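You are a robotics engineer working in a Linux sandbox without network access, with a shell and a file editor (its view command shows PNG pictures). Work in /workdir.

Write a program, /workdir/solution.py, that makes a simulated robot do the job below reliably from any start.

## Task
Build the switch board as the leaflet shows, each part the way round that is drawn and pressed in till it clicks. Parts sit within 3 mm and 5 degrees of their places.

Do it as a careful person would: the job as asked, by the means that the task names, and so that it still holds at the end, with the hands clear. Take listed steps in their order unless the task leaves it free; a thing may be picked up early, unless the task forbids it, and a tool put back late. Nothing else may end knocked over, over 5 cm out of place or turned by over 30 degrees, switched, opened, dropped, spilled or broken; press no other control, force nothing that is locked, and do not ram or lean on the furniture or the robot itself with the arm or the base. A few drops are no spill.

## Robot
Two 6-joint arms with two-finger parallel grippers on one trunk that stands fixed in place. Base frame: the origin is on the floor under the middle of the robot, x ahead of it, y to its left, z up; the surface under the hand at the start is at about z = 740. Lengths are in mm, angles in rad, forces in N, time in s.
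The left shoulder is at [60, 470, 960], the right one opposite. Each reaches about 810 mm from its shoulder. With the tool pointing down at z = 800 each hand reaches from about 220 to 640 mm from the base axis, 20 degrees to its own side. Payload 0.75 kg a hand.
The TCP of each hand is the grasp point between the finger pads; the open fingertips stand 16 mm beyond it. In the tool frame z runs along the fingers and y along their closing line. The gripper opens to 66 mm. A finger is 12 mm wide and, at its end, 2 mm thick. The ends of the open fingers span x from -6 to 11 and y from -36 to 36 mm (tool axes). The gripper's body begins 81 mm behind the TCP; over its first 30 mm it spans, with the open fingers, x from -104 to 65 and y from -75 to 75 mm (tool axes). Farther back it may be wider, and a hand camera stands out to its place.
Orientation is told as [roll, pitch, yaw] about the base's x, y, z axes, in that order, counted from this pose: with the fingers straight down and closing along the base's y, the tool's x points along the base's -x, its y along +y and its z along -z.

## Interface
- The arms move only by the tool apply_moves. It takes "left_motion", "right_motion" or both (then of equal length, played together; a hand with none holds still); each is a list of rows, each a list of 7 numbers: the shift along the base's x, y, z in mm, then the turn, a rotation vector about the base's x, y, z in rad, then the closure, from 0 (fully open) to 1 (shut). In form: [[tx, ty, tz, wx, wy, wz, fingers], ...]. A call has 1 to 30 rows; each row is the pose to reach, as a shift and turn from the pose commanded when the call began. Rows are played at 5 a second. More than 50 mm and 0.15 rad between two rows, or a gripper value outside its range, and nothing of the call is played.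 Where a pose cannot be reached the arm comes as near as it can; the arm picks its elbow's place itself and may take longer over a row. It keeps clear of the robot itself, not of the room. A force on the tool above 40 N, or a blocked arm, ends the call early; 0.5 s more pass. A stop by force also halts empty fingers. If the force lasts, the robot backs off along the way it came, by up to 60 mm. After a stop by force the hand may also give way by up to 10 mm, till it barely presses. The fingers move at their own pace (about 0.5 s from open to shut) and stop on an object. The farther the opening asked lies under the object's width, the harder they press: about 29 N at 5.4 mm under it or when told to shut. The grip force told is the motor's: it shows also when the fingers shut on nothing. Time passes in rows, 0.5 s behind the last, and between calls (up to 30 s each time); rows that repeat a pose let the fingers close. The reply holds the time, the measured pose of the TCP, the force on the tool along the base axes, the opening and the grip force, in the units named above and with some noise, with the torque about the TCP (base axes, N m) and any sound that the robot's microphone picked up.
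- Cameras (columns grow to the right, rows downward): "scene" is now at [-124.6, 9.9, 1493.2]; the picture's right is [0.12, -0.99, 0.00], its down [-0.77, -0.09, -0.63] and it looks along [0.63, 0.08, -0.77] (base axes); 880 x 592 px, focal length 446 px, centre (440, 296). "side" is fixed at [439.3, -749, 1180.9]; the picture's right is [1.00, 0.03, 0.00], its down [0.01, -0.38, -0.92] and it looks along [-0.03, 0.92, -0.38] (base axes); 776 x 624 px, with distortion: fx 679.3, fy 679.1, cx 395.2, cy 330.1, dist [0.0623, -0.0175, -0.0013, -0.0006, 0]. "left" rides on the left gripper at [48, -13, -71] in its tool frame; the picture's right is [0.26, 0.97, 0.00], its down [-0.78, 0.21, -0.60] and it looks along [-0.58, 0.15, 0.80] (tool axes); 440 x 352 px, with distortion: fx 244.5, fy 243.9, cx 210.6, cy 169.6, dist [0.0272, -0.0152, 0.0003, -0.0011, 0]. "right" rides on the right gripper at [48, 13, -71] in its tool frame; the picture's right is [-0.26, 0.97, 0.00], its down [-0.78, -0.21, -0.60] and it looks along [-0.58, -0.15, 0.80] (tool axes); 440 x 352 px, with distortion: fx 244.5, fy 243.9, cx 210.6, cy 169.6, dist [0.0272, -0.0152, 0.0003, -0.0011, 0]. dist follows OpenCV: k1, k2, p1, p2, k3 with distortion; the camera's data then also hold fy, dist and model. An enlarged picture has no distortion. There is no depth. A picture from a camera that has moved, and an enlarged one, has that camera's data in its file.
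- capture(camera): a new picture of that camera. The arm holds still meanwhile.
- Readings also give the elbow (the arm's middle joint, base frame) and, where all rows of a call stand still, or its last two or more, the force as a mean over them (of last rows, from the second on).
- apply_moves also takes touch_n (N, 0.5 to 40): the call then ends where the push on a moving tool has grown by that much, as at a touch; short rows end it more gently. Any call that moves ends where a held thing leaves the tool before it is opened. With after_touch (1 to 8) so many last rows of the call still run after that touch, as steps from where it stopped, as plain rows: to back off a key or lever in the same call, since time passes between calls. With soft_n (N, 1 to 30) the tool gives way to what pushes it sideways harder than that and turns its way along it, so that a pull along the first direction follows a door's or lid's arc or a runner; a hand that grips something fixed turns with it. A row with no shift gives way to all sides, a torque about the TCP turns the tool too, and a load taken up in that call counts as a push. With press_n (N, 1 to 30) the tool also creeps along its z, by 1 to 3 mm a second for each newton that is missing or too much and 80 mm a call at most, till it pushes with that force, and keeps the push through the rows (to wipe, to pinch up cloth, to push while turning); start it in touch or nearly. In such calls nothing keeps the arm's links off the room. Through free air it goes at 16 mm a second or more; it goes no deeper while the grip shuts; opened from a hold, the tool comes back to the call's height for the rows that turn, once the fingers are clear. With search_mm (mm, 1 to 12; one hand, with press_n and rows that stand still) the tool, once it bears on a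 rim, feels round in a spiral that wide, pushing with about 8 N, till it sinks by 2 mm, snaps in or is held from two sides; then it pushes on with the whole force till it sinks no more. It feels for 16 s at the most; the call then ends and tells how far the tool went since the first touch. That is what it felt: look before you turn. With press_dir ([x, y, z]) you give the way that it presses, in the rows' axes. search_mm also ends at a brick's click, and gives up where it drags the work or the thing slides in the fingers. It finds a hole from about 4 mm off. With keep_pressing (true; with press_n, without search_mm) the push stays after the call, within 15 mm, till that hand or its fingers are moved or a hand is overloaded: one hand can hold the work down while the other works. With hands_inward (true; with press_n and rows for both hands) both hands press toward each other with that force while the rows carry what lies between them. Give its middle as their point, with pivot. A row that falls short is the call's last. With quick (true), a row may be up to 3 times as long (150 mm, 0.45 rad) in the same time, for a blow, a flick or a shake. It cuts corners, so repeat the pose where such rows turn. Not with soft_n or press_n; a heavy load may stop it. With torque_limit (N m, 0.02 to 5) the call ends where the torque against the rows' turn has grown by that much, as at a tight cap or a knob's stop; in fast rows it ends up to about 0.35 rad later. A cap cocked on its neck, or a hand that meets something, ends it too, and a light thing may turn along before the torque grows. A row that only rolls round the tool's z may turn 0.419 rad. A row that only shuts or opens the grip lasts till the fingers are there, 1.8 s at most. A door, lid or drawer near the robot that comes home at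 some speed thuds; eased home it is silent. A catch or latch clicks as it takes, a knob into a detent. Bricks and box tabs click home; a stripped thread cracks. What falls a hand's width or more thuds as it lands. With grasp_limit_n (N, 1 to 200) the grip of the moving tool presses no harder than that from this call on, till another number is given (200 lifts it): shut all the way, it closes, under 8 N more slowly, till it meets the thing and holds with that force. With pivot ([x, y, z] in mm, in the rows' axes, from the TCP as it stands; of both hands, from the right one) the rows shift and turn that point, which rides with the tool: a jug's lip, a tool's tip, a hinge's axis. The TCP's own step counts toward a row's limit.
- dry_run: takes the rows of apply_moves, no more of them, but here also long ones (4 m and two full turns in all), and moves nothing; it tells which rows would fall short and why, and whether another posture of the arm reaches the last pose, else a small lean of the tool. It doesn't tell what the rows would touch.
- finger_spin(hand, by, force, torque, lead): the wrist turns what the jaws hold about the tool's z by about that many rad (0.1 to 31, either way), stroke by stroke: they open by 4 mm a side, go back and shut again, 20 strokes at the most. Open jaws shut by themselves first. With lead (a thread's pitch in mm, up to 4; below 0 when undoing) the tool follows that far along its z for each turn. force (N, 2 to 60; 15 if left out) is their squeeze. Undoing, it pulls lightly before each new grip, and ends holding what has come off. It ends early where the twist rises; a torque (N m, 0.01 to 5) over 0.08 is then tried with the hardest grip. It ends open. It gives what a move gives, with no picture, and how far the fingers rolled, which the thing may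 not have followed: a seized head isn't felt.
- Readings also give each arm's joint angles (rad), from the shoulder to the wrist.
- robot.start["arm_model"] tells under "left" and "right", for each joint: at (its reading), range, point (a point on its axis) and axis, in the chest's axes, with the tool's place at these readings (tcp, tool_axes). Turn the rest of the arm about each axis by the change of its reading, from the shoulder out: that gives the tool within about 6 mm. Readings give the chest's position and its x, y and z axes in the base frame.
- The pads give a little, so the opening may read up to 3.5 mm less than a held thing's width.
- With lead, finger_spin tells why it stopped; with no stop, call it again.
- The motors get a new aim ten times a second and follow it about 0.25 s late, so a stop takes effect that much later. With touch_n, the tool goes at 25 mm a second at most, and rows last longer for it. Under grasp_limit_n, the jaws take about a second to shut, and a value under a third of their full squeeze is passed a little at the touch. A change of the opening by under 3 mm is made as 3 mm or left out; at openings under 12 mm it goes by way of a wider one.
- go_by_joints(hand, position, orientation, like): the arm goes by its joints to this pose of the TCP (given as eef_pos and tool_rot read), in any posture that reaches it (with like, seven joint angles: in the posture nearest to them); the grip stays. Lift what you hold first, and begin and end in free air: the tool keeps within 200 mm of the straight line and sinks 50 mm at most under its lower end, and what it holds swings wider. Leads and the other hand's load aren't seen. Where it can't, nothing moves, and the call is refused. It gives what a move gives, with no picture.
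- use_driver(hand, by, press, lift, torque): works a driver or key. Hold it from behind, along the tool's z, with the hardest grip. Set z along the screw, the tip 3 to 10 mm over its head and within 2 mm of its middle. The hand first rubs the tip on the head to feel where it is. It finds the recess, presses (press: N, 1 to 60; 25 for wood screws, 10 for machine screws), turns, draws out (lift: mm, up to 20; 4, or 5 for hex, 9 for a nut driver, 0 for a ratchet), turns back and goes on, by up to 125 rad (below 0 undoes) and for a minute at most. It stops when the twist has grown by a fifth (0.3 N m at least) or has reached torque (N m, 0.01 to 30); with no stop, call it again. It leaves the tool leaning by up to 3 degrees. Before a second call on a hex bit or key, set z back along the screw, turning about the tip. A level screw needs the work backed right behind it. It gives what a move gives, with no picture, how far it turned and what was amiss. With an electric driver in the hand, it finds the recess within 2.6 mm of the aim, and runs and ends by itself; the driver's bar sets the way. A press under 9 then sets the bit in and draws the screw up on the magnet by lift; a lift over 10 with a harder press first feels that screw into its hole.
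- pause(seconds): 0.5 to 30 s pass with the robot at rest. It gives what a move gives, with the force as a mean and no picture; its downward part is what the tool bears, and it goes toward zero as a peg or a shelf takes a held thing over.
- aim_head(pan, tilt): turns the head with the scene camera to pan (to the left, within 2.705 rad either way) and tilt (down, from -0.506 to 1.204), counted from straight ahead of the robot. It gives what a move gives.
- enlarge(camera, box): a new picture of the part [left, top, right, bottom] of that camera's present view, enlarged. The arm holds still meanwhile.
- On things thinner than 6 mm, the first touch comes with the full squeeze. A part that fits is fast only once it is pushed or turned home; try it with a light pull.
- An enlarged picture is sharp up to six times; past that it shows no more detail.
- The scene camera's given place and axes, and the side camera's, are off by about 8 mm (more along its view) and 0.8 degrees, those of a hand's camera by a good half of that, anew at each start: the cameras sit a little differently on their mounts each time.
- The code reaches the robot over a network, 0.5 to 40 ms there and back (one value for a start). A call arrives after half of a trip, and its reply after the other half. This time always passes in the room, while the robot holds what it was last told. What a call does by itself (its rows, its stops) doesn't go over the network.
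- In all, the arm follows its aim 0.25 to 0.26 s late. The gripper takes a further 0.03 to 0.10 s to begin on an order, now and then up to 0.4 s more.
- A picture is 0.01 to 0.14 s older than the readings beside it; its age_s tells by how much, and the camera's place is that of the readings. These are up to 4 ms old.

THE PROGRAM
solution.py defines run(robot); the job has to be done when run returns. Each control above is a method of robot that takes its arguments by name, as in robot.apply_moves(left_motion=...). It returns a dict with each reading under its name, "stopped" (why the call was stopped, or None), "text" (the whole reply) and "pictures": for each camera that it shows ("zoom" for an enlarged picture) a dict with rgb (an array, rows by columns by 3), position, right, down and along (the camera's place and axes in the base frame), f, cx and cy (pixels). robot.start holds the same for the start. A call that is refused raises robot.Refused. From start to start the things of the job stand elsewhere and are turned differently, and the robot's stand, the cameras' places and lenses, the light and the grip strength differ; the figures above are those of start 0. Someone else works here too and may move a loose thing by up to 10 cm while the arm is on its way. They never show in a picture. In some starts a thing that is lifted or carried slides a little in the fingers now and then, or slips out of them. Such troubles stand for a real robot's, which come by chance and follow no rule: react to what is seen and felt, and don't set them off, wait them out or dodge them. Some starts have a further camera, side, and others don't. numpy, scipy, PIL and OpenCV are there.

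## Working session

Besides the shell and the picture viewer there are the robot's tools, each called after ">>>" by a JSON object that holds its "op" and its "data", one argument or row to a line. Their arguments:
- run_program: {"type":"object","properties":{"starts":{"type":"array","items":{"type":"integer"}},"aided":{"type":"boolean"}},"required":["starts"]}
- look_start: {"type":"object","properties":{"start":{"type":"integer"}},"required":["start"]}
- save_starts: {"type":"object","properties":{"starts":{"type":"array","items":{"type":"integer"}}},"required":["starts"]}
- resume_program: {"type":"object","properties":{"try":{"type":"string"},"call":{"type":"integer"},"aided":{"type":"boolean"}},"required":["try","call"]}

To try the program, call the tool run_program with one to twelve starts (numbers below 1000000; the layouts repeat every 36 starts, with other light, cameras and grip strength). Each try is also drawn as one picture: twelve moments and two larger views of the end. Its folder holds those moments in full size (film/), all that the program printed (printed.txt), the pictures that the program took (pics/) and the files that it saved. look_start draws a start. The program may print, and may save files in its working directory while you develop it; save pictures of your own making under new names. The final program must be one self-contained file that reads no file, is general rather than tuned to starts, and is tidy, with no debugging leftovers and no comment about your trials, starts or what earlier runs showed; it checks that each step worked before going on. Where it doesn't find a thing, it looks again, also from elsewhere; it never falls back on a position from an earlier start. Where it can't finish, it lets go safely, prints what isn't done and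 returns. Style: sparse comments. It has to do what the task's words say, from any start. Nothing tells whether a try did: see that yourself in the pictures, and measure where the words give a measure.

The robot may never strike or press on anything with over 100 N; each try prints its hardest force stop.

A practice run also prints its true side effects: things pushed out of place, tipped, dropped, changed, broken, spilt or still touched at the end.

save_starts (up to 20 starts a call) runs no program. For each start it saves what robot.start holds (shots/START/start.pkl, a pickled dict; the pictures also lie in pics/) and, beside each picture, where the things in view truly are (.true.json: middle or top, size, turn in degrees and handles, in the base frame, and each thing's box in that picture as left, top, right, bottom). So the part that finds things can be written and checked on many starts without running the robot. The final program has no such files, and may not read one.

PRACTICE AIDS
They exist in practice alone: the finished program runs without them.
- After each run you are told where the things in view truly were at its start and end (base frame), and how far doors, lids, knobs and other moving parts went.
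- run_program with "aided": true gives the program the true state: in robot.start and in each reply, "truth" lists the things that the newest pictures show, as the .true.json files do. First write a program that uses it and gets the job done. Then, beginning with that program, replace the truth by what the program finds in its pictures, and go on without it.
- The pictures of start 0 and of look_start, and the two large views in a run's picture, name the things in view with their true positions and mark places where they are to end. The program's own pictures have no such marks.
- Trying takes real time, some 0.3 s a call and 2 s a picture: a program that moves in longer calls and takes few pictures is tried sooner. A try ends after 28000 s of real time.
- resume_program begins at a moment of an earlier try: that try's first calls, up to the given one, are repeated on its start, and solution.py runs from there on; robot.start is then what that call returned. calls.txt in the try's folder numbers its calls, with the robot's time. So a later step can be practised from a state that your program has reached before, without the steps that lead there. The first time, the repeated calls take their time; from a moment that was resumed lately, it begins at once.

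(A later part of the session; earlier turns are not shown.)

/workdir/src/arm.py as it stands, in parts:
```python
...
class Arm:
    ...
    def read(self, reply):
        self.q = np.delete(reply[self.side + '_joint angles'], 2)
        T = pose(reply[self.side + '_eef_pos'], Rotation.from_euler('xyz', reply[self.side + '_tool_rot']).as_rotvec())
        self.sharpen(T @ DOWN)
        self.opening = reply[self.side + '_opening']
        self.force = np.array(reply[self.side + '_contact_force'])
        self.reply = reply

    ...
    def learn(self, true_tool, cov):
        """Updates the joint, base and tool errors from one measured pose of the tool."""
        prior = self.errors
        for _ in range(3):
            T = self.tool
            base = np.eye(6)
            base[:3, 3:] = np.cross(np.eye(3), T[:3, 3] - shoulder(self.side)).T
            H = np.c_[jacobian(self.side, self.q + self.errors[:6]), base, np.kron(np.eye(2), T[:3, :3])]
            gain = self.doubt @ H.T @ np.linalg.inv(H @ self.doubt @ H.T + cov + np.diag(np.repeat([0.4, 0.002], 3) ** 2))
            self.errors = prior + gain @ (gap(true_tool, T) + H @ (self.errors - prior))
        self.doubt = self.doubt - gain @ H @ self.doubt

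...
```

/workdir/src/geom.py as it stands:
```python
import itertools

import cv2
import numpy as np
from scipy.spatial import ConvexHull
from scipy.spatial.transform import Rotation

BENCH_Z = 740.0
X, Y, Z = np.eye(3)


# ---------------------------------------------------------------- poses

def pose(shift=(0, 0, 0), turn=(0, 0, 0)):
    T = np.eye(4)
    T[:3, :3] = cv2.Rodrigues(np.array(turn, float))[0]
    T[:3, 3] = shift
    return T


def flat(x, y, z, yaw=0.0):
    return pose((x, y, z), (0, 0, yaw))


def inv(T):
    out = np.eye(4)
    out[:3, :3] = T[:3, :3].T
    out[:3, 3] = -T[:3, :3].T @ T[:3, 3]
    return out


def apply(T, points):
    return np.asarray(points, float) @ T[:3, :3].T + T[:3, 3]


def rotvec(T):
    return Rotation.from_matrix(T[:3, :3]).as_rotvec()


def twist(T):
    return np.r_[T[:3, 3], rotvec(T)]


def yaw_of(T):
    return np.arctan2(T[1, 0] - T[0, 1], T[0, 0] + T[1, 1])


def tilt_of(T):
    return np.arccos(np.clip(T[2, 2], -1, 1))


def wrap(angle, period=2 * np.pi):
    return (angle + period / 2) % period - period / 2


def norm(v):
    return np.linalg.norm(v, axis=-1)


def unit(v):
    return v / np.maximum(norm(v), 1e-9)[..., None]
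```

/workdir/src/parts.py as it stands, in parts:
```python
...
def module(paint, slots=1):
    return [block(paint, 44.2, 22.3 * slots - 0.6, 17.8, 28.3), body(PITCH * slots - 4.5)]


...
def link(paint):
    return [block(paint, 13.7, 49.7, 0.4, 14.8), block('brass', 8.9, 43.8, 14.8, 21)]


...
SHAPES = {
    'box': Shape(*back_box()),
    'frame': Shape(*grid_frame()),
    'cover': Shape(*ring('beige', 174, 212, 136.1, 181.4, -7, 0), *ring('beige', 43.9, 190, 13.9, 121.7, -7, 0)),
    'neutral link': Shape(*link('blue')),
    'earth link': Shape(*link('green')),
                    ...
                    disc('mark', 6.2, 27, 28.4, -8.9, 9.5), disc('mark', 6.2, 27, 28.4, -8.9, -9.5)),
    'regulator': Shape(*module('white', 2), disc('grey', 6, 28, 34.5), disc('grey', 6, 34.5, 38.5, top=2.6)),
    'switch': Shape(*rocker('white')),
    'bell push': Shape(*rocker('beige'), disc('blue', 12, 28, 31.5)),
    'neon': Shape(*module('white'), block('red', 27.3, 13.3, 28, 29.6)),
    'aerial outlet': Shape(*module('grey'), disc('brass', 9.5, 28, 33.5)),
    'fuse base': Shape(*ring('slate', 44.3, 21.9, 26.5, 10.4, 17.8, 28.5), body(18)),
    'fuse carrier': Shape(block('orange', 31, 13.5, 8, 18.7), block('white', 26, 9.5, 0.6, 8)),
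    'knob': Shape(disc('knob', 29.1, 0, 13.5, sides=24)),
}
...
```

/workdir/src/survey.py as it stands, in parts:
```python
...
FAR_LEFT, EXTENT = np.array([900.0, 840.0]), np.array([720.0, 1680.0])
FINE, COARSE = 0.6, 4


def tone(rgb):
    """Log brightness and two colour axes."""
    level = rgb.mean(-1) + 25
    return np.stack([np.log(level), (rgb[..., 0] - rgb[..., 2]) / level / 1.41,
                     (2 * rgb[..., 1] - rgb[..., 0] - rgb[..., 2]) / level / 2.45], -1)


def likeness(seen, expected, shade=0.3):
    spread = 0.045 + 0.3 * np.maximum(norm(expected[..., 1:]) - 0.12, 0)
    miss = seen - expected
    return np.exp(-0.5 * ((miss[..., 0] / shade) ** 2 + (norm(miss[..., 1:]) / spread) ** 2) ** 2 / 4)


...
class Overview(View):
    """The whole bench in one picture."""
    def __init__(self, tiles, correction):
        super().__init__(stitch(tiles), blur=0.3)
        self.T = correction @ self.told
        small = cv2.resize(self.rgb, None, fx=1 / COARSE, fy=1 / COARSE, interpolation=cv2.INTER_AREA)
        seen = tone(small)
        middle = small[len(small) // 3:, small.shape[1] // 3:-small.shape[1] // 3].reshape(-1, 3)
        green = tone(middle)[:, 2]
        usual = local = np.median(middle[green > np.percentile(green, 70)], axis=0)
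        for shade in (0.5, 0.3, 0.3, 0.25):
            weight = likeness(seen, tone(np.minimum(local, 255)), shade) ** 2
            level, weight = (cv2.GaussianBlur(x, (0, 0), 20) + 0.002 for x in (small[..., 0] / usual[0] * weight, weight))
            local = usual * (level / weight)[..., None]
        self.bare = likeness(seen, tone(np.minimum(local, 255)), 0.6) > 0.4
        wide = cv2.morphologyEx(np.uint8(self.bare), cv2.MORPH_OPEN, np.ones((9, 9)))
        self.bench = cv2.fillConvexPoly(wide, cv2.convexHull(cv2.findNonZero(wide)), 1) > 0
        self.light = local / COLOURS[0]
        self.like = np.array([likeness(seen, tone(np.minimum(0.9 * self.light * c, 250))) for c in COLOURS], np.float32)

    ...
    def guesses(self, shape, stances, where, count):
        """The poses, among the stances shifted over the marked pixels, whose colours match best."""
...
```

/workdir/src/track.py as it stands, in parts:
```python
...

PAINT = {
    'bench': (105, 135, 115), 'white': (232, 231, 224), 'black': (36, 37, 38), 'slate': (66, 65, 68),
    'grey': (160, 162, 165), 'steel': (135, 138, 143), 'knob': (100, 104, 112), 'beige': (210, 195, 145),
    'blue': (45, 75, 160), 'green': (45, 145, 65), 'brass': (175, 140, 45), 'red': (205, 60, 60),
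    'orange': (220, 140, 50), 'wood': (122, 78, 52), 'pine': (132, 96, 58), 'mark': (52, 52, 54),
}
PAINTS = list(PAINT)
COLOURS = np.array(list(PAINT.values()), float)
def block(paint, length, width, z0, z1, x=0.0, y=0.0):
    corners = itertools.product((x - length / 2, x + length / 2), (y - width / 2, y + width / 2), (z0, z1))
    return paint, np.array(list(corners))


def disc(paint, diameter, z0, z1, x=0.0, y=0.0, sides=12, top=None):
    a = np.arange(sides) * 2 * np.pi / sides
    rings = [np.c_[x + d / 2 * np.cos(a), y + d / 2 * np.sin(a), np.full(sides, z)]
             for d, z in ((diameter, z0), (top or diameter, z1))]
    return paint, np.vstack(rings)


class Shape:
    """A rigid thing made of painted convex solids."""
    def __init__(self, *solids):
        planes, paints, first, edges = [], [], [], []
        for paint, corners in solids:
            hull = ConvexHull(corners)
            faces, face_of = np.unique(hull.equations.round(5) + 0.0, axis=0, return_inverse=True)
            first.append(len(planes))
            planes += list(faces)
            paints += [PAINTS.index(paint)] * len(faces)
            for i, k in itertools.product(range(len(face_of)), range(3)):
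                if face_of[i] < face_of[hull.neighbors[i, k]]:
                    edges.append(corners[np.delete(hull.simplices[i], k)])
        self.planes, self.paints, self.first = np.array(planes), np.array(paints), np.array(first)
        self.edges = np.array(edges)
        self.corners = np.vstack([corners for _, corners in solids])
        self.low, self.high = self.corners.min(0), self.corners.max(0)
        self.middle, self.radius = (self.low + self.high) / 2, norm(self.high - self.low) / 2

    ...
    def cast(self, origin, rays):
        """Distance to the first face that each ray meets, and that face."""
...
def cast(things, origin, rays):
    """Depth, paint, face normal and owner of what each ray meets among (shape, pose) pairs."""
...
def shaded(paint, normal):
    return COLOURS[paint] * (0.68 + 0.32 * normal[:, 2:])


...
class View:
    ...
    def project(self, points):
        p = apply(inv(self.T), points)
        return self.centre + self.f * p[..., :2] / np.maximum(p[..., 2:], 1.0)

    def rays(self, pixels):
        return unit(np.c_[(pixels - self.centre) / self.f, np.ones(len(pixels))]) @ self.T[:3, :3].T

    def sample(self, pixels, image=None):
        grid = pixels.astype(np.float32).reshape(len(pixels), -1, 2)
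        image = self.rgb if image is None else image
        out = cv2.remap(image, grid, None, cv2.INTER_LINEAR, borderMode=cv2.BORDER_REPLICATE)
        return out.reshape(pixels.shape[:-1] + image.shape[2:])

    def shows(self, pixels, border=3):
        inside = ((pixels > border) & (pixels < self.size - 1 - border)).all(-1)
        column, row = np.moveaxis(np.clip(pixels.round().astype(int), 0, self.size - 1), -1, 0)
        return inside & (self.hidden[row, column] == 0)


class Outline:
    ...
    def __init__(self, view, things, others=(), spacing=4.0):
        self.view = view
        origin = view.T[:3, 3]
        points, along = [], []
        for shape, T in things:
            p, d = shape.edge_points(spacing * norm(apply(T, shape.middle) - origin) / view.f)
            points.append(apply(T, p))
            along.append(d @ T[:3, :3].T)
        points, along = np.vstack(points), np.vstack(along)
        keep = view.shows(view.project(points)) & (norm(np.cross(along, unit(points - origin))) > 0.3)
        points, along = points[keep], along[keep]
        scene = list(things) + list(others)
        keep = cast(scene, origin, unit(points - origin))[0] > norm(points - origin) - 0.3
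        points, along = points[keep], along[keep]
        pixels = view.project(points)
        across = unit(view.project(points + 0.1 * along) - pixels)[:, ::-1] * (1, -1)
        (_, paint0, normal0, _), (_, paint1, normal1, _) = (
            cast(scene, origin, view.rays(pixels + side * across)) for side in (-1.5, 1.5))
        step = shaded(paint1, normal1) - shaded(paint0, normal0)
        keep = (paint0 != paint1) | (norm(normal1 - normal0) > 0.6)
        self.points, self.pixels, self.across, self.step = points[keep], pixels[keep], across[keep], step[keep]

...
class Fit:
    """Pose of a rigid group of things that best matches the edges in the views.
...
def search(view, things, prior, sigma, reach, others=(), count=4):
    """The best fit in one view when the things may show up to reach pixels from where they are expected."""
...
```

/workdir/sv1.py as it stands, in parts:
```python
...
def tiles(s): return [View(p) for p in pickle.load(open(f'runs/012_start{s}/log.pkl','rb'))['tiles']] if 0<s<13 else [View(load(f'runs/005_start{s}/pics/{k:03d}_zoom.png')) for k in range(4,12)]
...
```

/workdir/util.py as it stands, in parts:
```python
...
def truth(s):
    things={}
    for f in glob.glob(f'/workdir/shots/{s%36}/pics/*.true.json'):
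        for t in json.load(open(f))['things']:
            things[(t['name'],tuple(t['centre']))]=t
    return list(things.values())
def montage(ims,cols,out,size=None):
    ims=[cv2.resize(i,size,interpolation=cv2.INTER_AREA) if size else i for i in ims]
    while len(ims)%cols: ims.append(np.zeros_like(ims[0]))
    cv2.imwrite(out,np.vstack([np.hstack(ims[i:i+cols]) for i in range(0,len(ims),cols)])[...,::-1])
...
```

View /workdir/tmp/m.png

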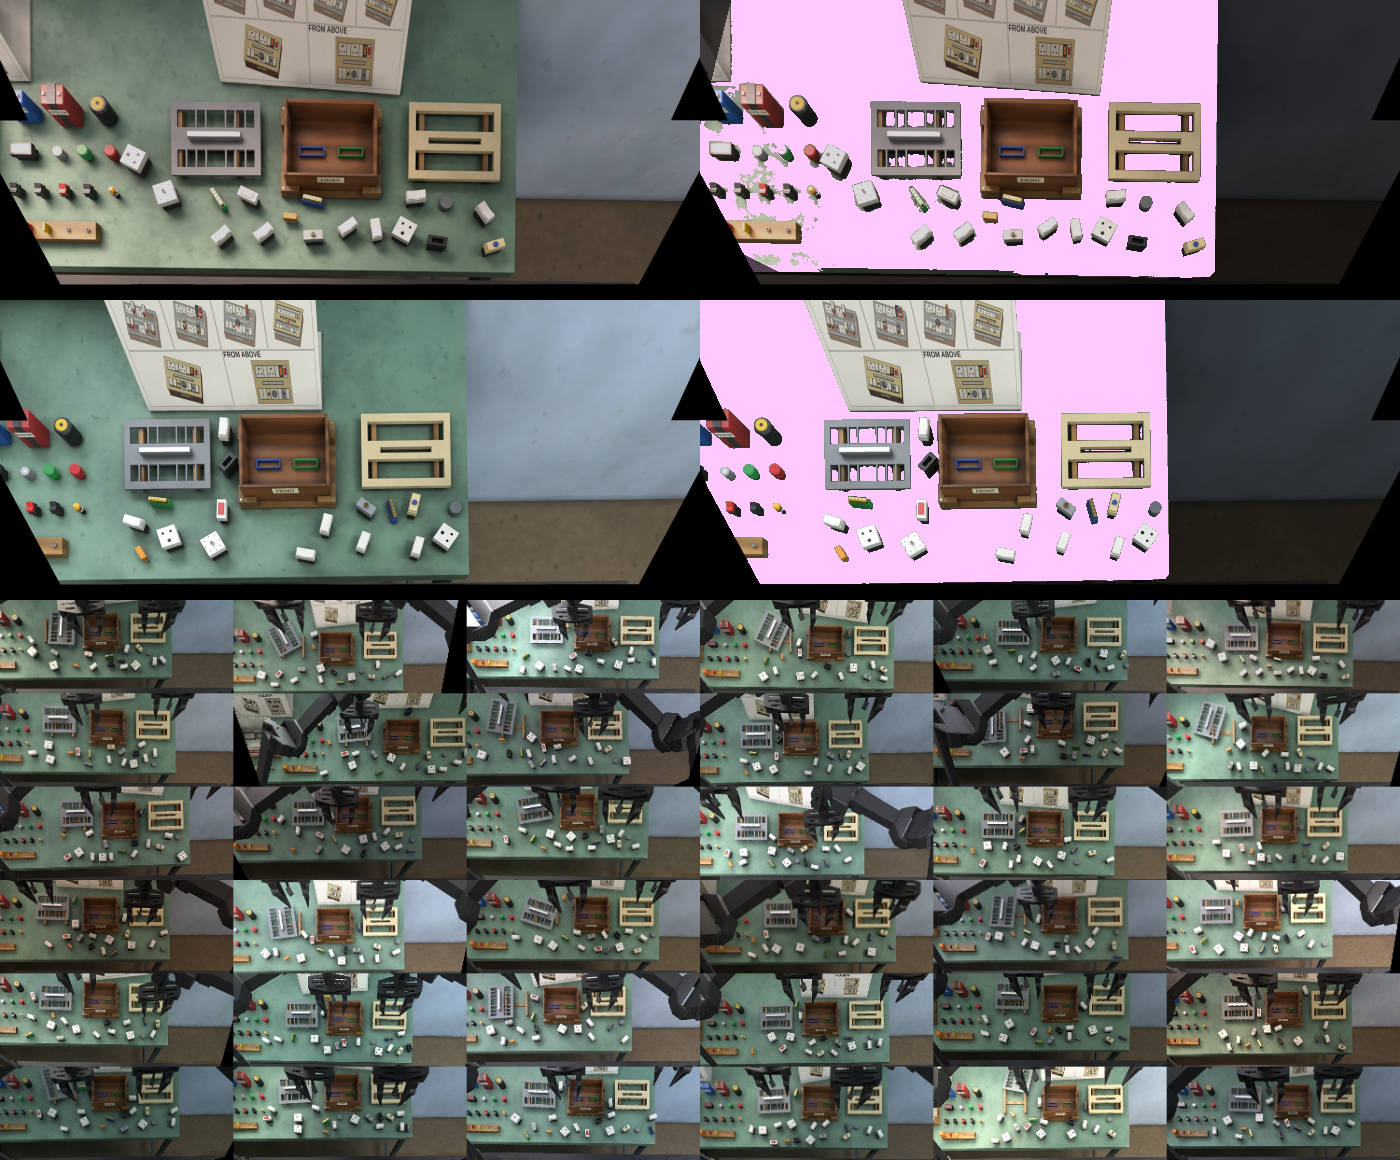

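```bash
cd /workdir && python3 - <<'E'
t=open('src/track.py').read()
t=t.replace("(_, paint0, normal0, _), (_, paint1, normal1, _) = (","(depth0, paint0, normal0, _), (depth1, paint1, normal1, _) = (")
t=t.replace("| (norm(normal1 - normal0) > 0.6)","| (norm(normal1 - normal0) > 0.6) | (np.abs(depth1 - depth0) > 25)")
open('src/track.py','w').write(t)
t=open('src/survey.py').read()
t=t.replace("        self.light = local","""        for _ in range(3):
            weight = (self.bench * likeness(seen, tone(np.minimum(local, 255)), 0.25) ** 2)[..., None]
            blurred = cv2.GaussianBlur(np.dstack([small * weight, weight]), (0, 0), 16)
            local = (blurred[..., :3] + 0.002 * usual) / (blurred[..., 3:] + 0.002)
        self.bare = self.bench & (likeness(seen, tone(local), 0.6) > 0.4)
        self.light = local""")
open('src/survey.py','w').write(t)
E
cat > sv4.py <<'E'
from sv1 import *
I4=np.eye(4); NAME={'three-pin outlet':'outlet','fan regulator':'regulator','light switch':'switch','neon indicator':'neon','grid frame':'frame'}
ims=[]; S={}
for s in (5,1,2,4,9,11,30):
    o=Overview(tiles(s),np.eye(4)); sh=SHAPES['box']
    T,_=next(o.guesses(sh,[flat(0,0,740,0)],(cv2.blur(np.float32(o.bench&~o.bare),(30,30))>.4),1))
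    for r in ((20,12,6),(5,3,2)):
        T=Fit([o],[(sh,I4)],T,(10,10,10,.02,.02,.2),reaches=r,spacing=8).T; B=flat(*T[:2,3],740,0); o.T=B@inv(T)@o.T; T=B
    o.T=pose((wrap(505-T[0,3],50),0,0))@o.T
    row={}
    for t in truth(s):
        k=NAME.get(t['name'],t['name'])
        if k=='frame': continue
        f=search(o,[(SHAPES[k],I4)],flat(*t['centre'][:2],740,np.radians(t['yaw_deg'] if 'yaw_deg' in t else t['turn'])+np.pi/2),(10,10,1,.005,.005,.05),28)
        c=o.project(apply(f.T,SHAPES[k].middle)).astype(int); row[k]=np.clip(o.rgb[c[1]-55:c[1]+55,c[0]-55:c[0]+55],0,255).astype(np.uint8)
        if f.score<.3: print('low',s,k,f.score); continue
        u,v=np.meshgrid(np.arange(-50,50),np.arange(-50,50)); px=np.c_[u.ravel(),v.ravel()]+c
        _,paint,normal,_=cast([(SHAPES[k],f.T)],o.T[:3,3],o.rays(px)); col=o.rgb[px[:,1],px[:,0]]/o.light[px[:,1]//4,px[:,0]//4]
        for p in set(paint)-{0}:
            for top in (0,1):
                m=(paint==p)&((normal[:,2]>.7)==top)
                if m.sum()>40: S.setdefault((PAINTS[p],top),[]).append(np.median(col[m],0))
    ims+=[row[k] for k in sorted(row)]
for k in sorted(S): a=np.array(S[k]); print(k,len(a),np.median(a,0).round(),'lo',tone(a).min(0)-tone(np.median(a,0)),'hi',tone(a).max(0)-tone(np.median(a,0)))
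montage(ims,9,'tmp/m.png')
E
python3 -c "
from util import *
print(truth(1)[0])"; python3 sv4.py
```

```text
{'name': 'neutral link', 'centre': [327.0, -180.0, 751.0], 'size': [50.0, 14.0, 22.0], 'yaw': -64.0, 'tilt': 0, 'foot_top_z': [740.0, 762.0]}Traceback (most recent call last):
  File "/workdir/sv4.py", line 14, in <module>
    f=search(o,[(SHAPES[k],I4)],flat(*t['centre'][:2],740,np.radians(t['yaw_deg'] if 'yaw_deg' in t else t['turn'])+np.pi/2),(10,10,1,.005,.005,.05),28)
                                                                                                         ~^^^^^^^^
KeyError: 'turn'
```

```bash
cd /workdir && sed -i "s/t\['yaw_deg'\] if 'yaw_deg' in t else t\['turn'\]/t['yaw']/" sv4.py && python3 sv4.py
```

```text
('beige', 0) 7 [152. 144. 105.] lo [-0.17 -0.03  0.01] hi [0.11 0.02 0.03]
('beige', 1) 7 [249. 235. 181.] lo [-0.07 -0.03  0.  ] hi [0.09 0.   0.02]
('black', 0) 91 [29. 34. 31.] lo [-0.26 -0.03 -0.03] hi [0.29 0.04 0.04]
('black', 1) 7 [26. 26. 27.] lo [-0.19 -0.02 -0.  ] hi [0.18 0.05 0.02]
('blue', 0) 14 [ 65.  81. 105.] lo [-0.52 -0.32 -0.06] hi [0.39 0.21 0.04]
('blue', 1) 14 [ 58.  87. 152.] lo [-0.41 -0.1  -0.03] hi [0.28 0.2  0.03]
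('brass', 0) 21 [59. 70. 34.] lo [-0.14 -0.31 -0.2 ] hi [0.31 0.22 0.21]
('brass', 1) 21 [145. 136.  72.] lo [-0.19 -0.42 -0.08] hi [0.42 0.14 0.04]
('green', 0) 7 [30. 87. 43.] lo [-0.18 -0.03 -0.03] hi [0.17 0.03 0.09]
('green', 1) 7 [ 56. 113.  61.] lo [-0.29 -0.03 -0.2 ] hi [0.23 0.06 0.02]
('grey', 0) 14 [122. 129. 122.] lo [-0.57 -0.06 -0.02] hi [0.14 0.04 0.04]
('grey', 1) 7 [168. 180. 178.] lo [-0.14 -0.02 -0.01] hi [0.05 0.03 0.03]
('mark', 1) 14 [65. 66. 65.] lo [-0.17 -0.08  0.  ] hi [0.6  0.04 0.04]
('red', 0) 7 [155. 117. 107.] lo [-0.07 -0.19 -0.12] hi [0.15 0.16 0.08]
('red', 1) 7 [198. 104.  99.] lo [-0.14 -0.51 -0.22] hi [0.36 0.35 0.29]
('slate', 0) 7 [36. 43. 39.] lo [-0.25 -0.01 -0.06] hi [0.03 0.07 0.02]
('slate', 1) 7 [75. 77. 79.] lo [-0.14 -0.01 -0.  ] hi [0.42 0.04 0.03]
('white', 0) 70 [148. 156. 143.] lo [-0.38 -0.05 -0.02] hi [0.35 0.03 0.05]
('white', 1) 70 [243. 249. 236.] lo [-0.53 -0.12 -0.01] hi [0.25 0.03 0.05]
```

View /workdir/tmp/m.png

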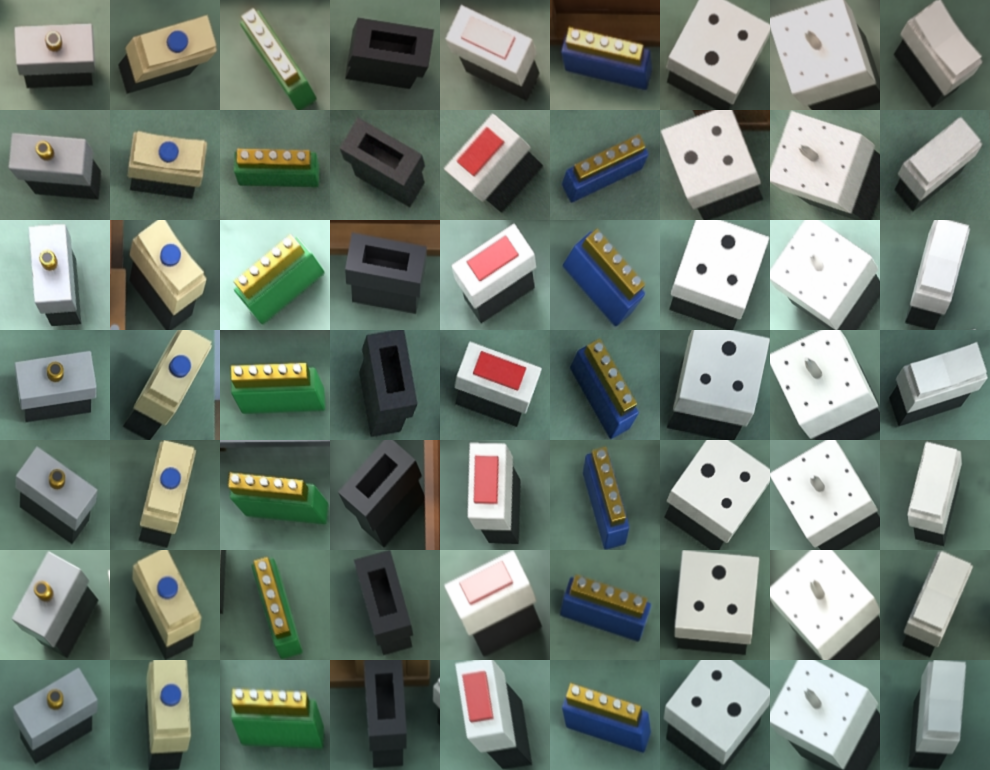

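```bash
cd /workdir && cat > meas3.py <<'E'
from sv1 import *
I4=np.eye(4); NAME={'three-pin outlet':'outlet','fan regulator':'regulator','light switch':'switch','neon indicator':'neon','grid frame':'frame'}
# average appearance in part axes, at the height of the top
acc={}
for s in (1,2,3,4,6,7,8,9,10,12):
    o=Overview(tiles(s),np.eye(4)); sh=SHAPES['box']
    T,_=next(o.guesses(sh,[flat(0,0,740,0)],(cv2.blur(np.float32(o.bench&~o.bare),(30,30))>.4),1))
    for r in ((20,12,6),(5,3,2)):
        T=Fit([o],[(sh,I4)],T,(10,10,10,.02,.02,.2),reaches=r,spacing=8).T; B=flat(*T[:2,3],740,0); o.T=B@inv(T)@o.T; T=B
    for t in truth(s):
        k=NAME.get(t['name'],t['name'])
        if k not in('regulator','neutral link','aerial outlet','bell push','neon','outlet'): continue
        f=search(o,[(SHAPES[k],I4)],flat(*t['centre'][:2],740,np.radians(t['yaw'])+np.pi/2),(10,10,1,.005,.005,.05),28)
        if f.score<.4: continue
        x,y=np.meshgrid(np.arange(25,-25,-.2)-.1,np.arange(25,-25,-.2)-.1,indexing='ij'); z={'regulator':28.3,'neutral link':22,'aerial outlet':33.5,'bell push':31.5,'neon':29.6,'outlet':28.3}[k]
        acc.setdefault(k,[]).append(o.sample(o.project(apply(f.T,np.stack([x,y,0*x+z],-1)))))
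ims=[]
for k,v in acc.items():
    im=np.mean(v,0).clip(0,255).astype(np.uint8); im[::25,::5]=(255,0,0); im[::5,::25]=(255,0,0); ims.append(im)
montage(ims,6,'tmp/m.png')
E
python3 meas3.py
```

```text
(no output)
```

View /workdir/tmp/m.png

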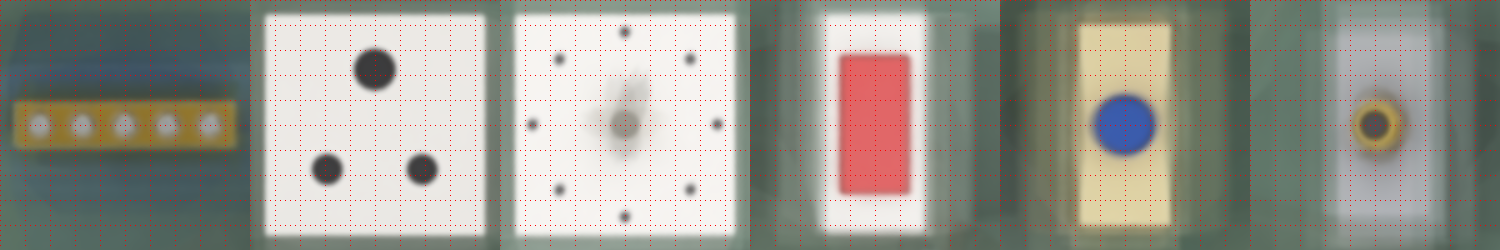

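```bash
cd /workdir && python3 - <<'E'
t=open('src/parts.py').read()
t=t.replace("""    return [block(paint, 13.7, 49.7, 0.4, 14.8), block('brass', 8.9, 43.8, 14.8, 21)]
""","""    screws = [disc('grey', 4.6, 21, 22, 0, 8.5 * k, sides=8) for k in range(-2, 3)]
    return [block(paint, 13.7, 49.7, 0.4, 14.8), block('brass', 8.9, 43.8, 14.8, 21)] + screws


def regulator():
    dots = [disc('mark', 2.4, 27, 28.4, 18.5 * np.cos(a), 18.5 * np.sin(a), sides=6) for a in np.arange(8) * np.pi / 4]
    return module('white', 2) + dots + [disc('grey', 6, 28, 34.5, sides=8), disc('grey', 6, 34.5, 38.5, sides=8, top=2.6)]
""")
t=t.replace("Shape(*module('white', 2), disc('grey', 6, 28, 34.5), disc('grey', 6, 34.5, 38.5, top=2.6))","Shape(*regulator())")
t=t.replace("27.3, 13.3, 28, 29.6","27.8, 13.8, 28, 29.6").replace("disc('brass', 9.5, 28, 33.5))","disc('brass', 9.5, 28, 33.5), disc('mark', 6, 33, 33.6))")
t=t.replace("sides=24))","sides=24), disc('mark', 7, -0.1, 1))")
open('src/parts.py','w').write(t)

t=open('src/track.py').read()
i=t.index('PAINT = {'); j=t.index('PAINTS =')
t=t[:i]+"""PAINT = {
    'bench': (105, 135, 115), 'white': (240, 245, 233), 'black': (40, 44, 42), 'slate': (68, 72, 72),
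    'grey': (168, 178, 176), 'steel': (135, 142, 145), 'knob': (100, 108, 112), 'beige': (235, 222, 168),
    'blue': (48, 80, 160), 'green': (48, 135, 64), 'brass': (160, 135, 50), 'red': (215, 80, 78),
    'orange': (220, 140, 50), 'wood': (122, 80, 54), 'pine': (132, 98, 60), 'mark': (62, 64, 63),
}
"""+t[j:]
t=t.replace("(0.68 + 0.32 * normal[:, 2:])","(0.64 + 0.36 * np.maximum(normal[:, 2:], 0))")
open('src/track.py','w').write(t)

t=open('src/survey.py').read()
i=t.index("        self.like = ")
t=t[:i]+'''        self.like = np.array([self.resembles(seen, k, COLOURS[k] * self.light, (0.65, 1)) for k in range(len(PAINTS))])
        self.small = small

    @staticmethod
    def resembles(seen, paint, lit, shades=(1,)):
        """Likeness to a paint, which may be in shade or in glare."""
        glare = np.where(np.isin(paint, GLOSSY), 0.8, 0.15)[..., None]
        variants = [lit * shade for shade in shades] + [lit + share * glare * (245 - lit) for share in (0.5, 1)]
        trust = [1] * len(shades) + [0.8, 0.6]
        return np.max([w * likeness(seen, tone(np.float32(np.minimum(v, 250)))) for w, v in zip(trust, variants)], 0)

    def ground(self, pixels, z):
        rays = self.rays(np.atleast_2d(pixels))
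        return self.T[:3, 3] + rays * ((z - self.T[2, 3]) / rays[:, 2:])

    def covered(self, things, margin):
        """The coarse pixels that these things cover."""
        cover = np.zeros(self.bare.shape, np.uint8)
        for shape, T in things:
            for solid in shape.solids:
                outline = cv2.convexHull(np.int32(16 * ((self.project(apply(T, solid)) + 0.5) / COARSE - 0.5)))
                cv2.fillConvexPoly(cover, outline, 1, shift=4)
        return grow(cover, margin) > 0

    def guesses(self, shape, stances, where, count):
        """The poses, among the stances shifted over the marked pixels, whose colours match best."""
        step = max(1, int(shape.radius / 40))
        spots = np.argwhere(where[::step, ::step])[:, ::-1] * step
        cells = (spots // (40 + 40 * step)) @ (1, 100)
        line = np.arange(-1.3 * shape.radius, 1.3 * shape.radius, max(2.4, shape.radius / 14)) / (FINE * COARSE)
        offsets = np.stack(np.meshgrid(line, line), -1).reshape(-1, 2).round().astype(int)
        best, choice = np.zeros(len(spots)), np.zeros(len(spots), int)

        def standing(stance, spot):
            middle = apply(stance, shape.middle)
            return pose(self.ground((spot + 0.5) * COARSE - 0.5, middle[2])[0] - middle) @ stance

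        for cell in np.unique(cells):
            members = np.flatnonzero(cells == cell)
            centre = spots[members].mean(0)
            rays = self.rays((centre + offsets + 0.5) * COARSE - 0.5)
            index = np.clip(offsets[:, None] + spots[members], 0, self.size // COARSE - 1) @ (1, where.shape[1])
            scores = []
            for stance in stances:
                paint = cast([(shape, standing(stance, centre))], self.T[:3, 3], rays)[1]
                used = grow((paint > 0).reshape(len(line), -1), 1).ravel() > 0
                paint = paint[used]
                weight = np.bincount(paint)[paint] ** -0.3 * np.where(paint > 0, 1, 0.3)
                scores.append(np.float32(weight / weight.sum()) @ self.like.take(paint[:, None] * where.size + index[used]))
            best[members], choice[members] = np.max(scores, 0), np.argmax(scores, 0)
        while count and len(best) and best.max() > 0.3:
            k, count = best.argmax(), count - 1
            yield standing(stances[choice[k]], spots[k])
            best[norm(spots - spots[k]) * FINE * COARSE < 0.6 * shape.radius] = 0

    def colour_match(self, shape, T, others):
        """How well each paint of a thing shows where it should, from 0 to 1."""
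        corners = self.project(apply(T, shape.corners))
        step = max(2, int(shape.radius / 30))
        u, v = np.meshgrid(*(np.arange(int(a), int(b), step) for a, b in zip(corners.min(0), corners.max(0))))
        pixels = np.c_[u.ravel(), v.ravel()]
        pixels = pixels[self.shows(pixels)]
        _, paint, normal, owner = cast([(shape, T)] + others, self.T[:3, 3], self.rays(pixels))
        (u, v), paint, normal = pixels[owner == 0].T, paint[owner == 0], normal[owner == 0]
        lit = shaded(paint, normal) * self.light[v // COARSE, u // COARSE]
        weight = np.bincount(paint)[paint] ** -0.7
        return weight @ self.resembles(tone(self.rgb[v, u]), paint, lit) / (weight.sum() + 1e-9)

    def examine(self, kind, T, sigma, others):
        """The quality of the best fit of a part near a pose, and that fit."""
        shape = SHAPES[kind]
        large = shape.radius > 60
        fit = Fit([self], [(shape, np.eye(4))], T, sigma, others,
                  reaches=(20, 12, 6, 3, 2) if large else (8, 4, 2), spacing=8 if large else 3)
        return fit.score * self.colour_match(shape, fit.T, others), fit.T
'''
t=t.replace("FINE, COARSE = 0.6, 4\n","""FINE, COARSE = 0.6, 4
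GLOSSY = [PAINTS.index(paint) for paint in ('red', 'brass', 'grey', 'steel')]


def grow(image, radius):
    disc_kernel = cv2.getStructuringElement(cv2.MORPH_ELLIPSE, (2 * radius + 1,) * 2)
    return cv2.dilate(np.uint8(image) if image.dtype == bool else image, disc_kernel)
""")
open('src/survey.py','w').write(t)
t=open('src/track.py').read()
t=t.replace("        self.corners = np.vstack([corners for _, corners in solids])\n","        self.solids = [corners for _, corners in solids]\n        self.corners = np.vstack(self.solids)\n")
open('src/track.py','w').write(t)
E
cat > sv2.py <<'E'
from sv1 import *
from scipy.optimize import linear_sum_assignment
I4=np.eye(4)
COUNT={'neutral link':1,'earth link':1,'outlet':2,'regulator':1,'switch':6,'bell push':1,'neon':1,'aerial outlet':1,'fuse base':1,'fuse carrier':1,'knob':1}
NAME={'three-pin outlet':'outlet','fan regulator':'regulator','light switch':'switch','neon indicator':'neon','grid frame':'frame'}
first=lambda r:r[0]
for s in map(int,sys.argv[1:]):
    t0=time.time(); o=Overview(tiles(s),np.eye(4)); found=[]; line=''; out={}
    for kind,z,n,sig in (('box',740,24,(10,10,10,.02,.02,.2)),('cover',760,24,(10,10,10,.02,.02,.2)),('frame',758,48,(10,10,10,.05,.05,.2))):
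        sh=SHAPES[kind]; where=cv2.blur(np.float32(o.bench&~o.bare&~o.covered(found,2)),(40,40))>.4
        r=[o.examine(kind,T@flat(0,0,0,a),sig,found) for T in o.guesses(sh,[flat(0,0,z,k*2*np.pi/n) for k in range(n//2 if kind!='box' else n)],where,2) for a in (0,np.pi)[:1+(kind=='frame')]]
        q,T=max(r,key=first); line+=f'{kind} {q:.2f}/{sorted(x[0] for x in r)[-2]:.2f} '
        if kind=='box':
            for i in range(2): B=flat(*T[:2,3],740,yaw_of(T)); o.T=B@inv(T)@o.T; T=o.examine(kind,B,sig,found)[1]
            T=B
        found.append((sh,T)); out[kind]=[T]
    t1=time.time()
    for group,turns in ((['outlet']*2+['regulator'],4),(['switch']*6+['neon','aerial outlet','bell push'],1),(['fuse base'],1),(['neutral link'],1),(['earth link'],1),(['fuse carrier'],1),(['knob'],1)):
        where=(grow(o.bench,7)>0)&(grow(o.bare,1)==0)&~o.covered(found[3:],1); sites=[]
        for kind in dict.fromkeys(group):
            for T in o.guesses(SHAPES[kind],[flat(0,0,740,k*np.pi/12) for k in range({'outlet':6,'regulator':6,'knob':1}.get(kind,12))],where,group.count(kind)+2):
                if all(norm((T-S)[:2,3])>8 for S in sites): sites.append(T)
        R={kind:[max((o.examine(kind,T@flat(0,0,0,k*np.pi/2),(5,5,1,.005,.005,.2),found) for k in range(turns)),key=first) for T in sites] for kind in set(group)}
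        Q=np.array([[r[0] for r in R[k]] for k in group]); a,b=linear_sum_assignment(Q**2,True); Q2=Q.copy(); alt=0
        for i,j in zip(a,b):
            Q2=Q.copy(); Q2[[g==group[i] for g in group],j]=0; alt=max(alt,Q2[linear_sum_assignment(Q2,True)].sum())
            found.append((SHAPES[group[i]],R[group[i]][j][1])); out.setdefault(group[i],[]).append(found[-1][1])
        line+=f'{group[0][:6]} {Q[a,b].min():.2f}/{Q[a,b].sum()-alt:.2f} '
    A=[];B=[];Yw=[]
    for t in truth(s):
        k=NAME.get(t['name'],t['name']); A.append(t['centre'][:2]); T=min(out[k],key=lambda p:norm(p[:2,3]-A[-1])); B.append(T[:2,3]); Yw.append(wrap(yaw_of(T)-np.radians(t['yaw']+90),np.pi*(1+(k in('outlet','frame')))))
    A=np.array(A)@[1,1j];B=np.array(B)@[1,1j]; A0=A-A.mean();B0=B-B.mean(); r=(A0*B0.conj()).sum(); print(s,line,'| resid',np.abs(A0-B0*r/abs(r)).max().round(1),np.degrees(np.abs(Yw+np.angle(r))).max().round(1),'time',round(t1-t0),round(time.time()-t1),flush=True)
E
export OMP_NUM_THREADS=1 OPENBLAS_NUM_THREADS=1; python3 sv2.py 1 30 8 5 2 3 4 > tmp/a.txt 2>&1 & python3 sv2.py 6 7 9 10 11 12 13 0; wait; cat tmp/a.txt
```

```text
6 box 0.33/0.05 cover 0.80/0.22 frame 0.62/0.60 outlet 0.53/0.33 switch 0.51/0.36 fuse b 0.48/0.29 neutra 0.40/0.28 earth  0.27/0.25 fuse c 0.44/0.39 knob 0.00/0.00  | resid 1.1 0.6 time 4 20
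7 box 0.30/0.05 cover 0.88/0.23 frame 0.70/0.67 outlet 0.49/0.38 switch 0.50/0.42 fuse b 0.51/0.46 neutra 0.32/0.26 earth  0.40/0.39 fuse c 0.09/0.05 knob 0.40/0.39  | resid 0.7 0.7 time 5 29
9 box 0.31/0.06 cover 0.89/0.18 frame 0.62/0.60 outlet 0.65/0.39 switch 0.54/0.45 fuse b 0.33/0.28 neutra 0.31/0.21 earth  0.27/0.17 fuse c 0.46/0.46 knob 0.45/0.44  | resid 1.0 0.5 time 4 25
10 box 0.37/0.06 cover 0.83/0.16 frame 0.69/0.67 outlet 0.62/0.36 switch 0.59/0.37 fuse b 0.54/0.35 neutra 0.37/0.30 earth  0.36/0.26 fuse c 0.43/0.39 knob 0.42/0.41  | resid 0.8 0.5 time 4 24
11 box 0.23/0.05 cover 0.79/0.19 frame 0.68/0.65 outlet 0.49/0.33 switch 0.45/0.22 fuse b 0.43/0.33 neutra 0.34/0.25 earth  0.36/0.22 fuse c 0.06/0.04 knob 0.39/0.36  | resid 1.1 89.6 time 4 24
12 box 0.36/0.07 cover 0.84/0.19 frame 0.59/0.58 outlet 0.61/0.37 switch 0.57/0.40 fuse b 0.52/0.28 neutra 0.26/0.19 earth  0.35/0.25 fuse c 0.42/0.37 knob 0.42/0.42  | resid 1.3 0.7 time 5 22
13 box 0.32/0.05 cover 0.77/0.19 frame 0.56/0.54 outlet 0.58/0.39 switch 0.49/0.39 fuse b 0.48/0.43 neutra 0.27/0.22 earth  0.29/0.27 fuse c 0.39/0.32 knob 0.32/0.31  | resid 1.3 0.8 time 4 21
0 box 0.26/0.02 cover 0.81/0.07 frame 0.57/0.55 outlet 0.51/0.27 switch 0.36/0.23 fuse b 0.41/0.30 neutra 0.33/0.25 earth  0.27/0.19 fuse c 0.07/0.07 knob 0.38/0.36  | resid 1.1 0.6 time 4 18
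1 box 0.29/0.04 cover 0.82/0.19 frame 0.64/0.62 outlet 0.58/0.35 switch 0.48/0.36 fuse b 0.32/0.30 neutra 0.35/0.28 earth  0.33/0.23 fuse c 0.34/0.30 knob 0.01/0.00  | resid 1.1 0.5 time 4 22
30 box 0.28/0.04 cover 0.77/0.16 frame 0.58/0.56 outlet 0.47/0.31 switch 0.18/0.15 fuse b 0.41/0.26 neutra 0.32/0.23 earth  0.22/0.14 fuse c 0.39/0.39 knob 0.38/0.38  | resid 138.9 9.1 time 4 21
8 box 0.26/0.02 cover 0.90/0.14 frame 0.65/0.63 outlet 0.61/0.36 switch 0.12/0.09 fuse b 0.53/0.43 neutra 0.30/0.20 earth  0.28/0.22 fuse c 0.42/0.42 knob 0.02/0.01  | resid 313.7 3.1 time 4 21
5 box 0.26/0.04 cover 0.75/0.01 frame 0.55/0.53 outlet 0.06/0.00 switch 0.04/-0.00 fuse b 0.46/0.38 neutra 0.21/0.17 earth  0.20/0.19 fuse c 0.00/0.00 knob 0.00/0.00  | resid 366.5 88.6 time 5 26
2 box 0.33/0.06 cover 0.86/0.18 frame 0.52/0.51 outlet 0.48/0.34 switch 0.07/0.05 fuse b 0.44/0.34 neutra 0.31/0.23 earth  0.31/0.23 fuse c 0.07/0.04 knob 0.46/0.45  | resid 336.4 10.8 time 4 24
3 box 0.39/0.07 cover 0.89/0.23 frame 0.71/0.69 outlet 0.60/0.43 switch 0.54/0.42 fuse b 0.50/0.36 neutra 0.29/0.22 earth  0.32/0.23 fuse c 0.38/0.34 knob 0.42/0.42  | resid 1.0 0.6 time 4 27
4 box 0.35/0.06 cover 0.87/0.23 frame 0.57/0.56 outlet 0.57/0.35 switch 0.50/0.38 fuse b 0.45/0.32 neutra 0.30/0.23 earth  0.27/0.18 fuse c 0.56/0.49 knob 0.02/0.02  | resid 1.0 0.7 time 4 22
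```

```bash
cd /workdir && python3 - <<'E'
t=open('src/survey.py').read()
i=t.index("                used = grow("); j=t.index("            best[members], choice")
t=t[:i]+'''                used = grow((paint > 0).reshape(len(line), -1), 1).ravel() > 0
                share = np.float32(np.unique(paint[used])[:, None] == paint[used])
                area = share.sum(1)
                match = share @ self.like.take(paint[used, None] * where.size + index[used]) / area[:, None]
                scores.append(np.exp(np.average(np.log(match + 0.1), 0, np.sqrt(area))))
'''+t[j:]
t=t.replace("best.max() > 0.3","best.max() > 0.25")
open('src/survey.py','w').write(t)
t=open('sv2.py').read()
t=t.replace("&~o.covered(found[3:],1);","&~o.covered(found[3:],1)&(grow(o.bare,20)>0);").replace("group.count(kind)+2","group.count(kind)+3")
open('sv2.py','w').write(t)
E
export OMP_NUM_THREADS=1 OPENBLAS_NUM_THREADS=1; python3 sv2.py 1 30 8 5 2 3 4 > tmp/a.txt 2>&1 & python3 sv2.py 6 7 9 10 11 12 13 0; wait; cat tmp/a.txt
```

```text
6 box 0.33/0.05 cover 0.80/0.22 frame 0.62/0.60 outlet 0.53/0.32 switch 0.51/0.36 fuse b 0.48/0.28 neutra 0.40/0.28 earth  0.27/0.19 fuse c 0.44/0.37 knob 0.43/0.40  | resid 1.1 0.6 time 4 16
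7 box 0.30/0.02 cover 0.88/0.26 frame 0.70/0.67 outlet 0.50/0.33 switch 0.50/0.43 fuse b 0.51/0.39 neutra 0.32/0.22 earth  0.40/0.28 fuse c 0.05/0.00 knob 0.39/0.31  | resid 0.6 0.7 time 5 22
9 box 0.31/0.06 cover 0.89/0.18 frame 0.62/0.60 outlet 0.65/0.37 switch 0.54/0.42 fuse b 0.33/0.25 neutra 0.31/0.21 earth  0.27/0.17 fuse c 0.46/0.32 knob 0.45/0.44  | resid 1.0 0.5 time 4 18
10 box 0.37/0.06 cover 0.83/0.05 frame 0.69/0.67 outlet 0.62/0.37 switch 0.59/0.37 fuse b 0.54/0.35 neutra 0.37/0.26 earth  0.37/0.26 fuse c 0.43/0.23 knob 0.42/0.33  | resid 0.8 0.5 time 5 26
11 box 0.23/0.03 cover 0.79/0.19 frame 0.68/0.65 outlet 0.49/0.30 switch 0.44/0.22 fuse b 0.43/0.33 neutra 0.34/0.18 earth  0.36/0.22 fuse c 0.08/0.03 knob 0.39/0.35  | resid 1.1 89.6 time 4 22
12 box 0.36/0.07 cover 0.84/0.05 frame 0.59/0.58 outlet 0.61/0.37 switch 0.57/0.40 fuse b 0.52/0.46 neutra 0.26/0.17 earth  0.36/0.25 fuse c 0.42/0.33 knob 0.42/0.35  | resid 1.3 0.7 time 6 21
13 box 0.32/0.02 cover 0.77/0.19 frame 0.56/0.54 outlet 0.58/0.39 switch 0.49/0.39 fuse b 0.48/0.41 neutra 0.27/0.19 earth  0.29/0.19 fuse c 0.39/0.24 knob 0.32/0.30  | resid 1.3 0.8 time 5 19
0 box 0.26/0.04 cover 0.81/0.07 frame 0.57/0.55 outlet 0.51/0.27 switch 0.37/0.23 fuse b 0.41/0.31 neutra 0.33/0.25 earth  0.27/0.19 fuse c 0.26/0.16 knob 0.38/0.36  | resid 1.1 0.6 time 4 18
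1 box 0.29/0.05 cover 0.82/0.19 frame 0.64/0.62 outlet 0.58/0.35 switch 0.48/0.34 fuse b 0.32/0.27 neutra 0.35/0.24 earth  0.33/0.23 fuse c 0.35/0.25 knob 0.41/0.35  | resid 1.1 0.5 time 4 16
30 box 0.28/0.04 cover 0.77/0.16 frame 0.58/0.56 outlet 0.20/0.13 switch 0.32/0.27 fuse b 0.41/0.35 neutra 0.32/0.23 earth  0.22/0.14 fuse c 0.39/0.30 knob 0.38/0.36  | resid 172.5 143.3 time 4 19
8 box 0.26/0.04 cover 0.90/0.14 frame 0.65/0.63 outlet 0.21/0.06 switch 0.40/0.03 fuse b 0.53/0.43 neutra 0.30/0.21 earth  0.28/0.20 fuse c 0.42/0.35 knob 0.45/0.43  | resid 325.9 117.9 time 4 18
5 box 0.26/0.04 cover 0.75/0.01 frame 0.55/0.53 outlet 0.38/0.15 switch 0.09/0.02 fuse b 0.46/0.40 neutra 0.21/0.14 earth  0.20/0.16 fuse c 0.00/0.00 knob 0.39/0.38  | resid 499.0 84.6 time 5 23
2 box 0.33/0.05 cover 0.86/0.18 frame 0.52/0.51 outlet 0.48/0.29 switch 0.37/0.21 fuse b 0.44/0.34 neutra 0.31/0.22 earth  0.32/0.24 fuse c 0.09/0.02 knob 0.46/0.45  | resid 1.3 0.6 time 6 22
3 box 0.39/0.07 cover 0.89/0.23 frame 0.71/0.69 outlet 0.60/0.43 switch 0.54/0.41 fuse b 0.50/0.41 neutra 0.29/0.21 earth  0.32/0.23 fuse c 0.38/0.27 knob 0.42/0.40  | resid 0.9 0.6 time 5 21
4 box 0.35/0.06 cover 0.87/0.23 frame 0.57/0.56 outlet 0.57/0.35 switch 0.49/0.37 fuse b 0.45/0.32 neutra 0.30/0.21 earth  0.27/0.18 fuse c 0.56/0.39 knob 0.41/0.40  | resid 1.0 0.7 time 4 21
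```

```bash
cd /workdir && cat > sv3.py <<'E'
from sv1 import *
I4=np.eye(4); ims=[]
for s in (5,8,30,11):
    o=Overview(tiles(s),np.eye(4)); c=np.s_[100:290,60:400]
    im=o.small.clip(0,255).astype(np.uint8); ims.append(im[c].copy()); im[o.bare]=(255,200,255); im[~o.bench]//=3; ims.append(im[c]); ims.append((o.light*COLOURS[0]).clip(0,255).astype(np.uint8)[c])
    ims.append((np.dstack([o.like[PAINTS.index(p)] for p in ('orange','white','black')])*255).astype(np.uint8)[c])
montage(ims,4,'tmp/m.png')
E
python3 sv3.py
```

```text
(no output)
```

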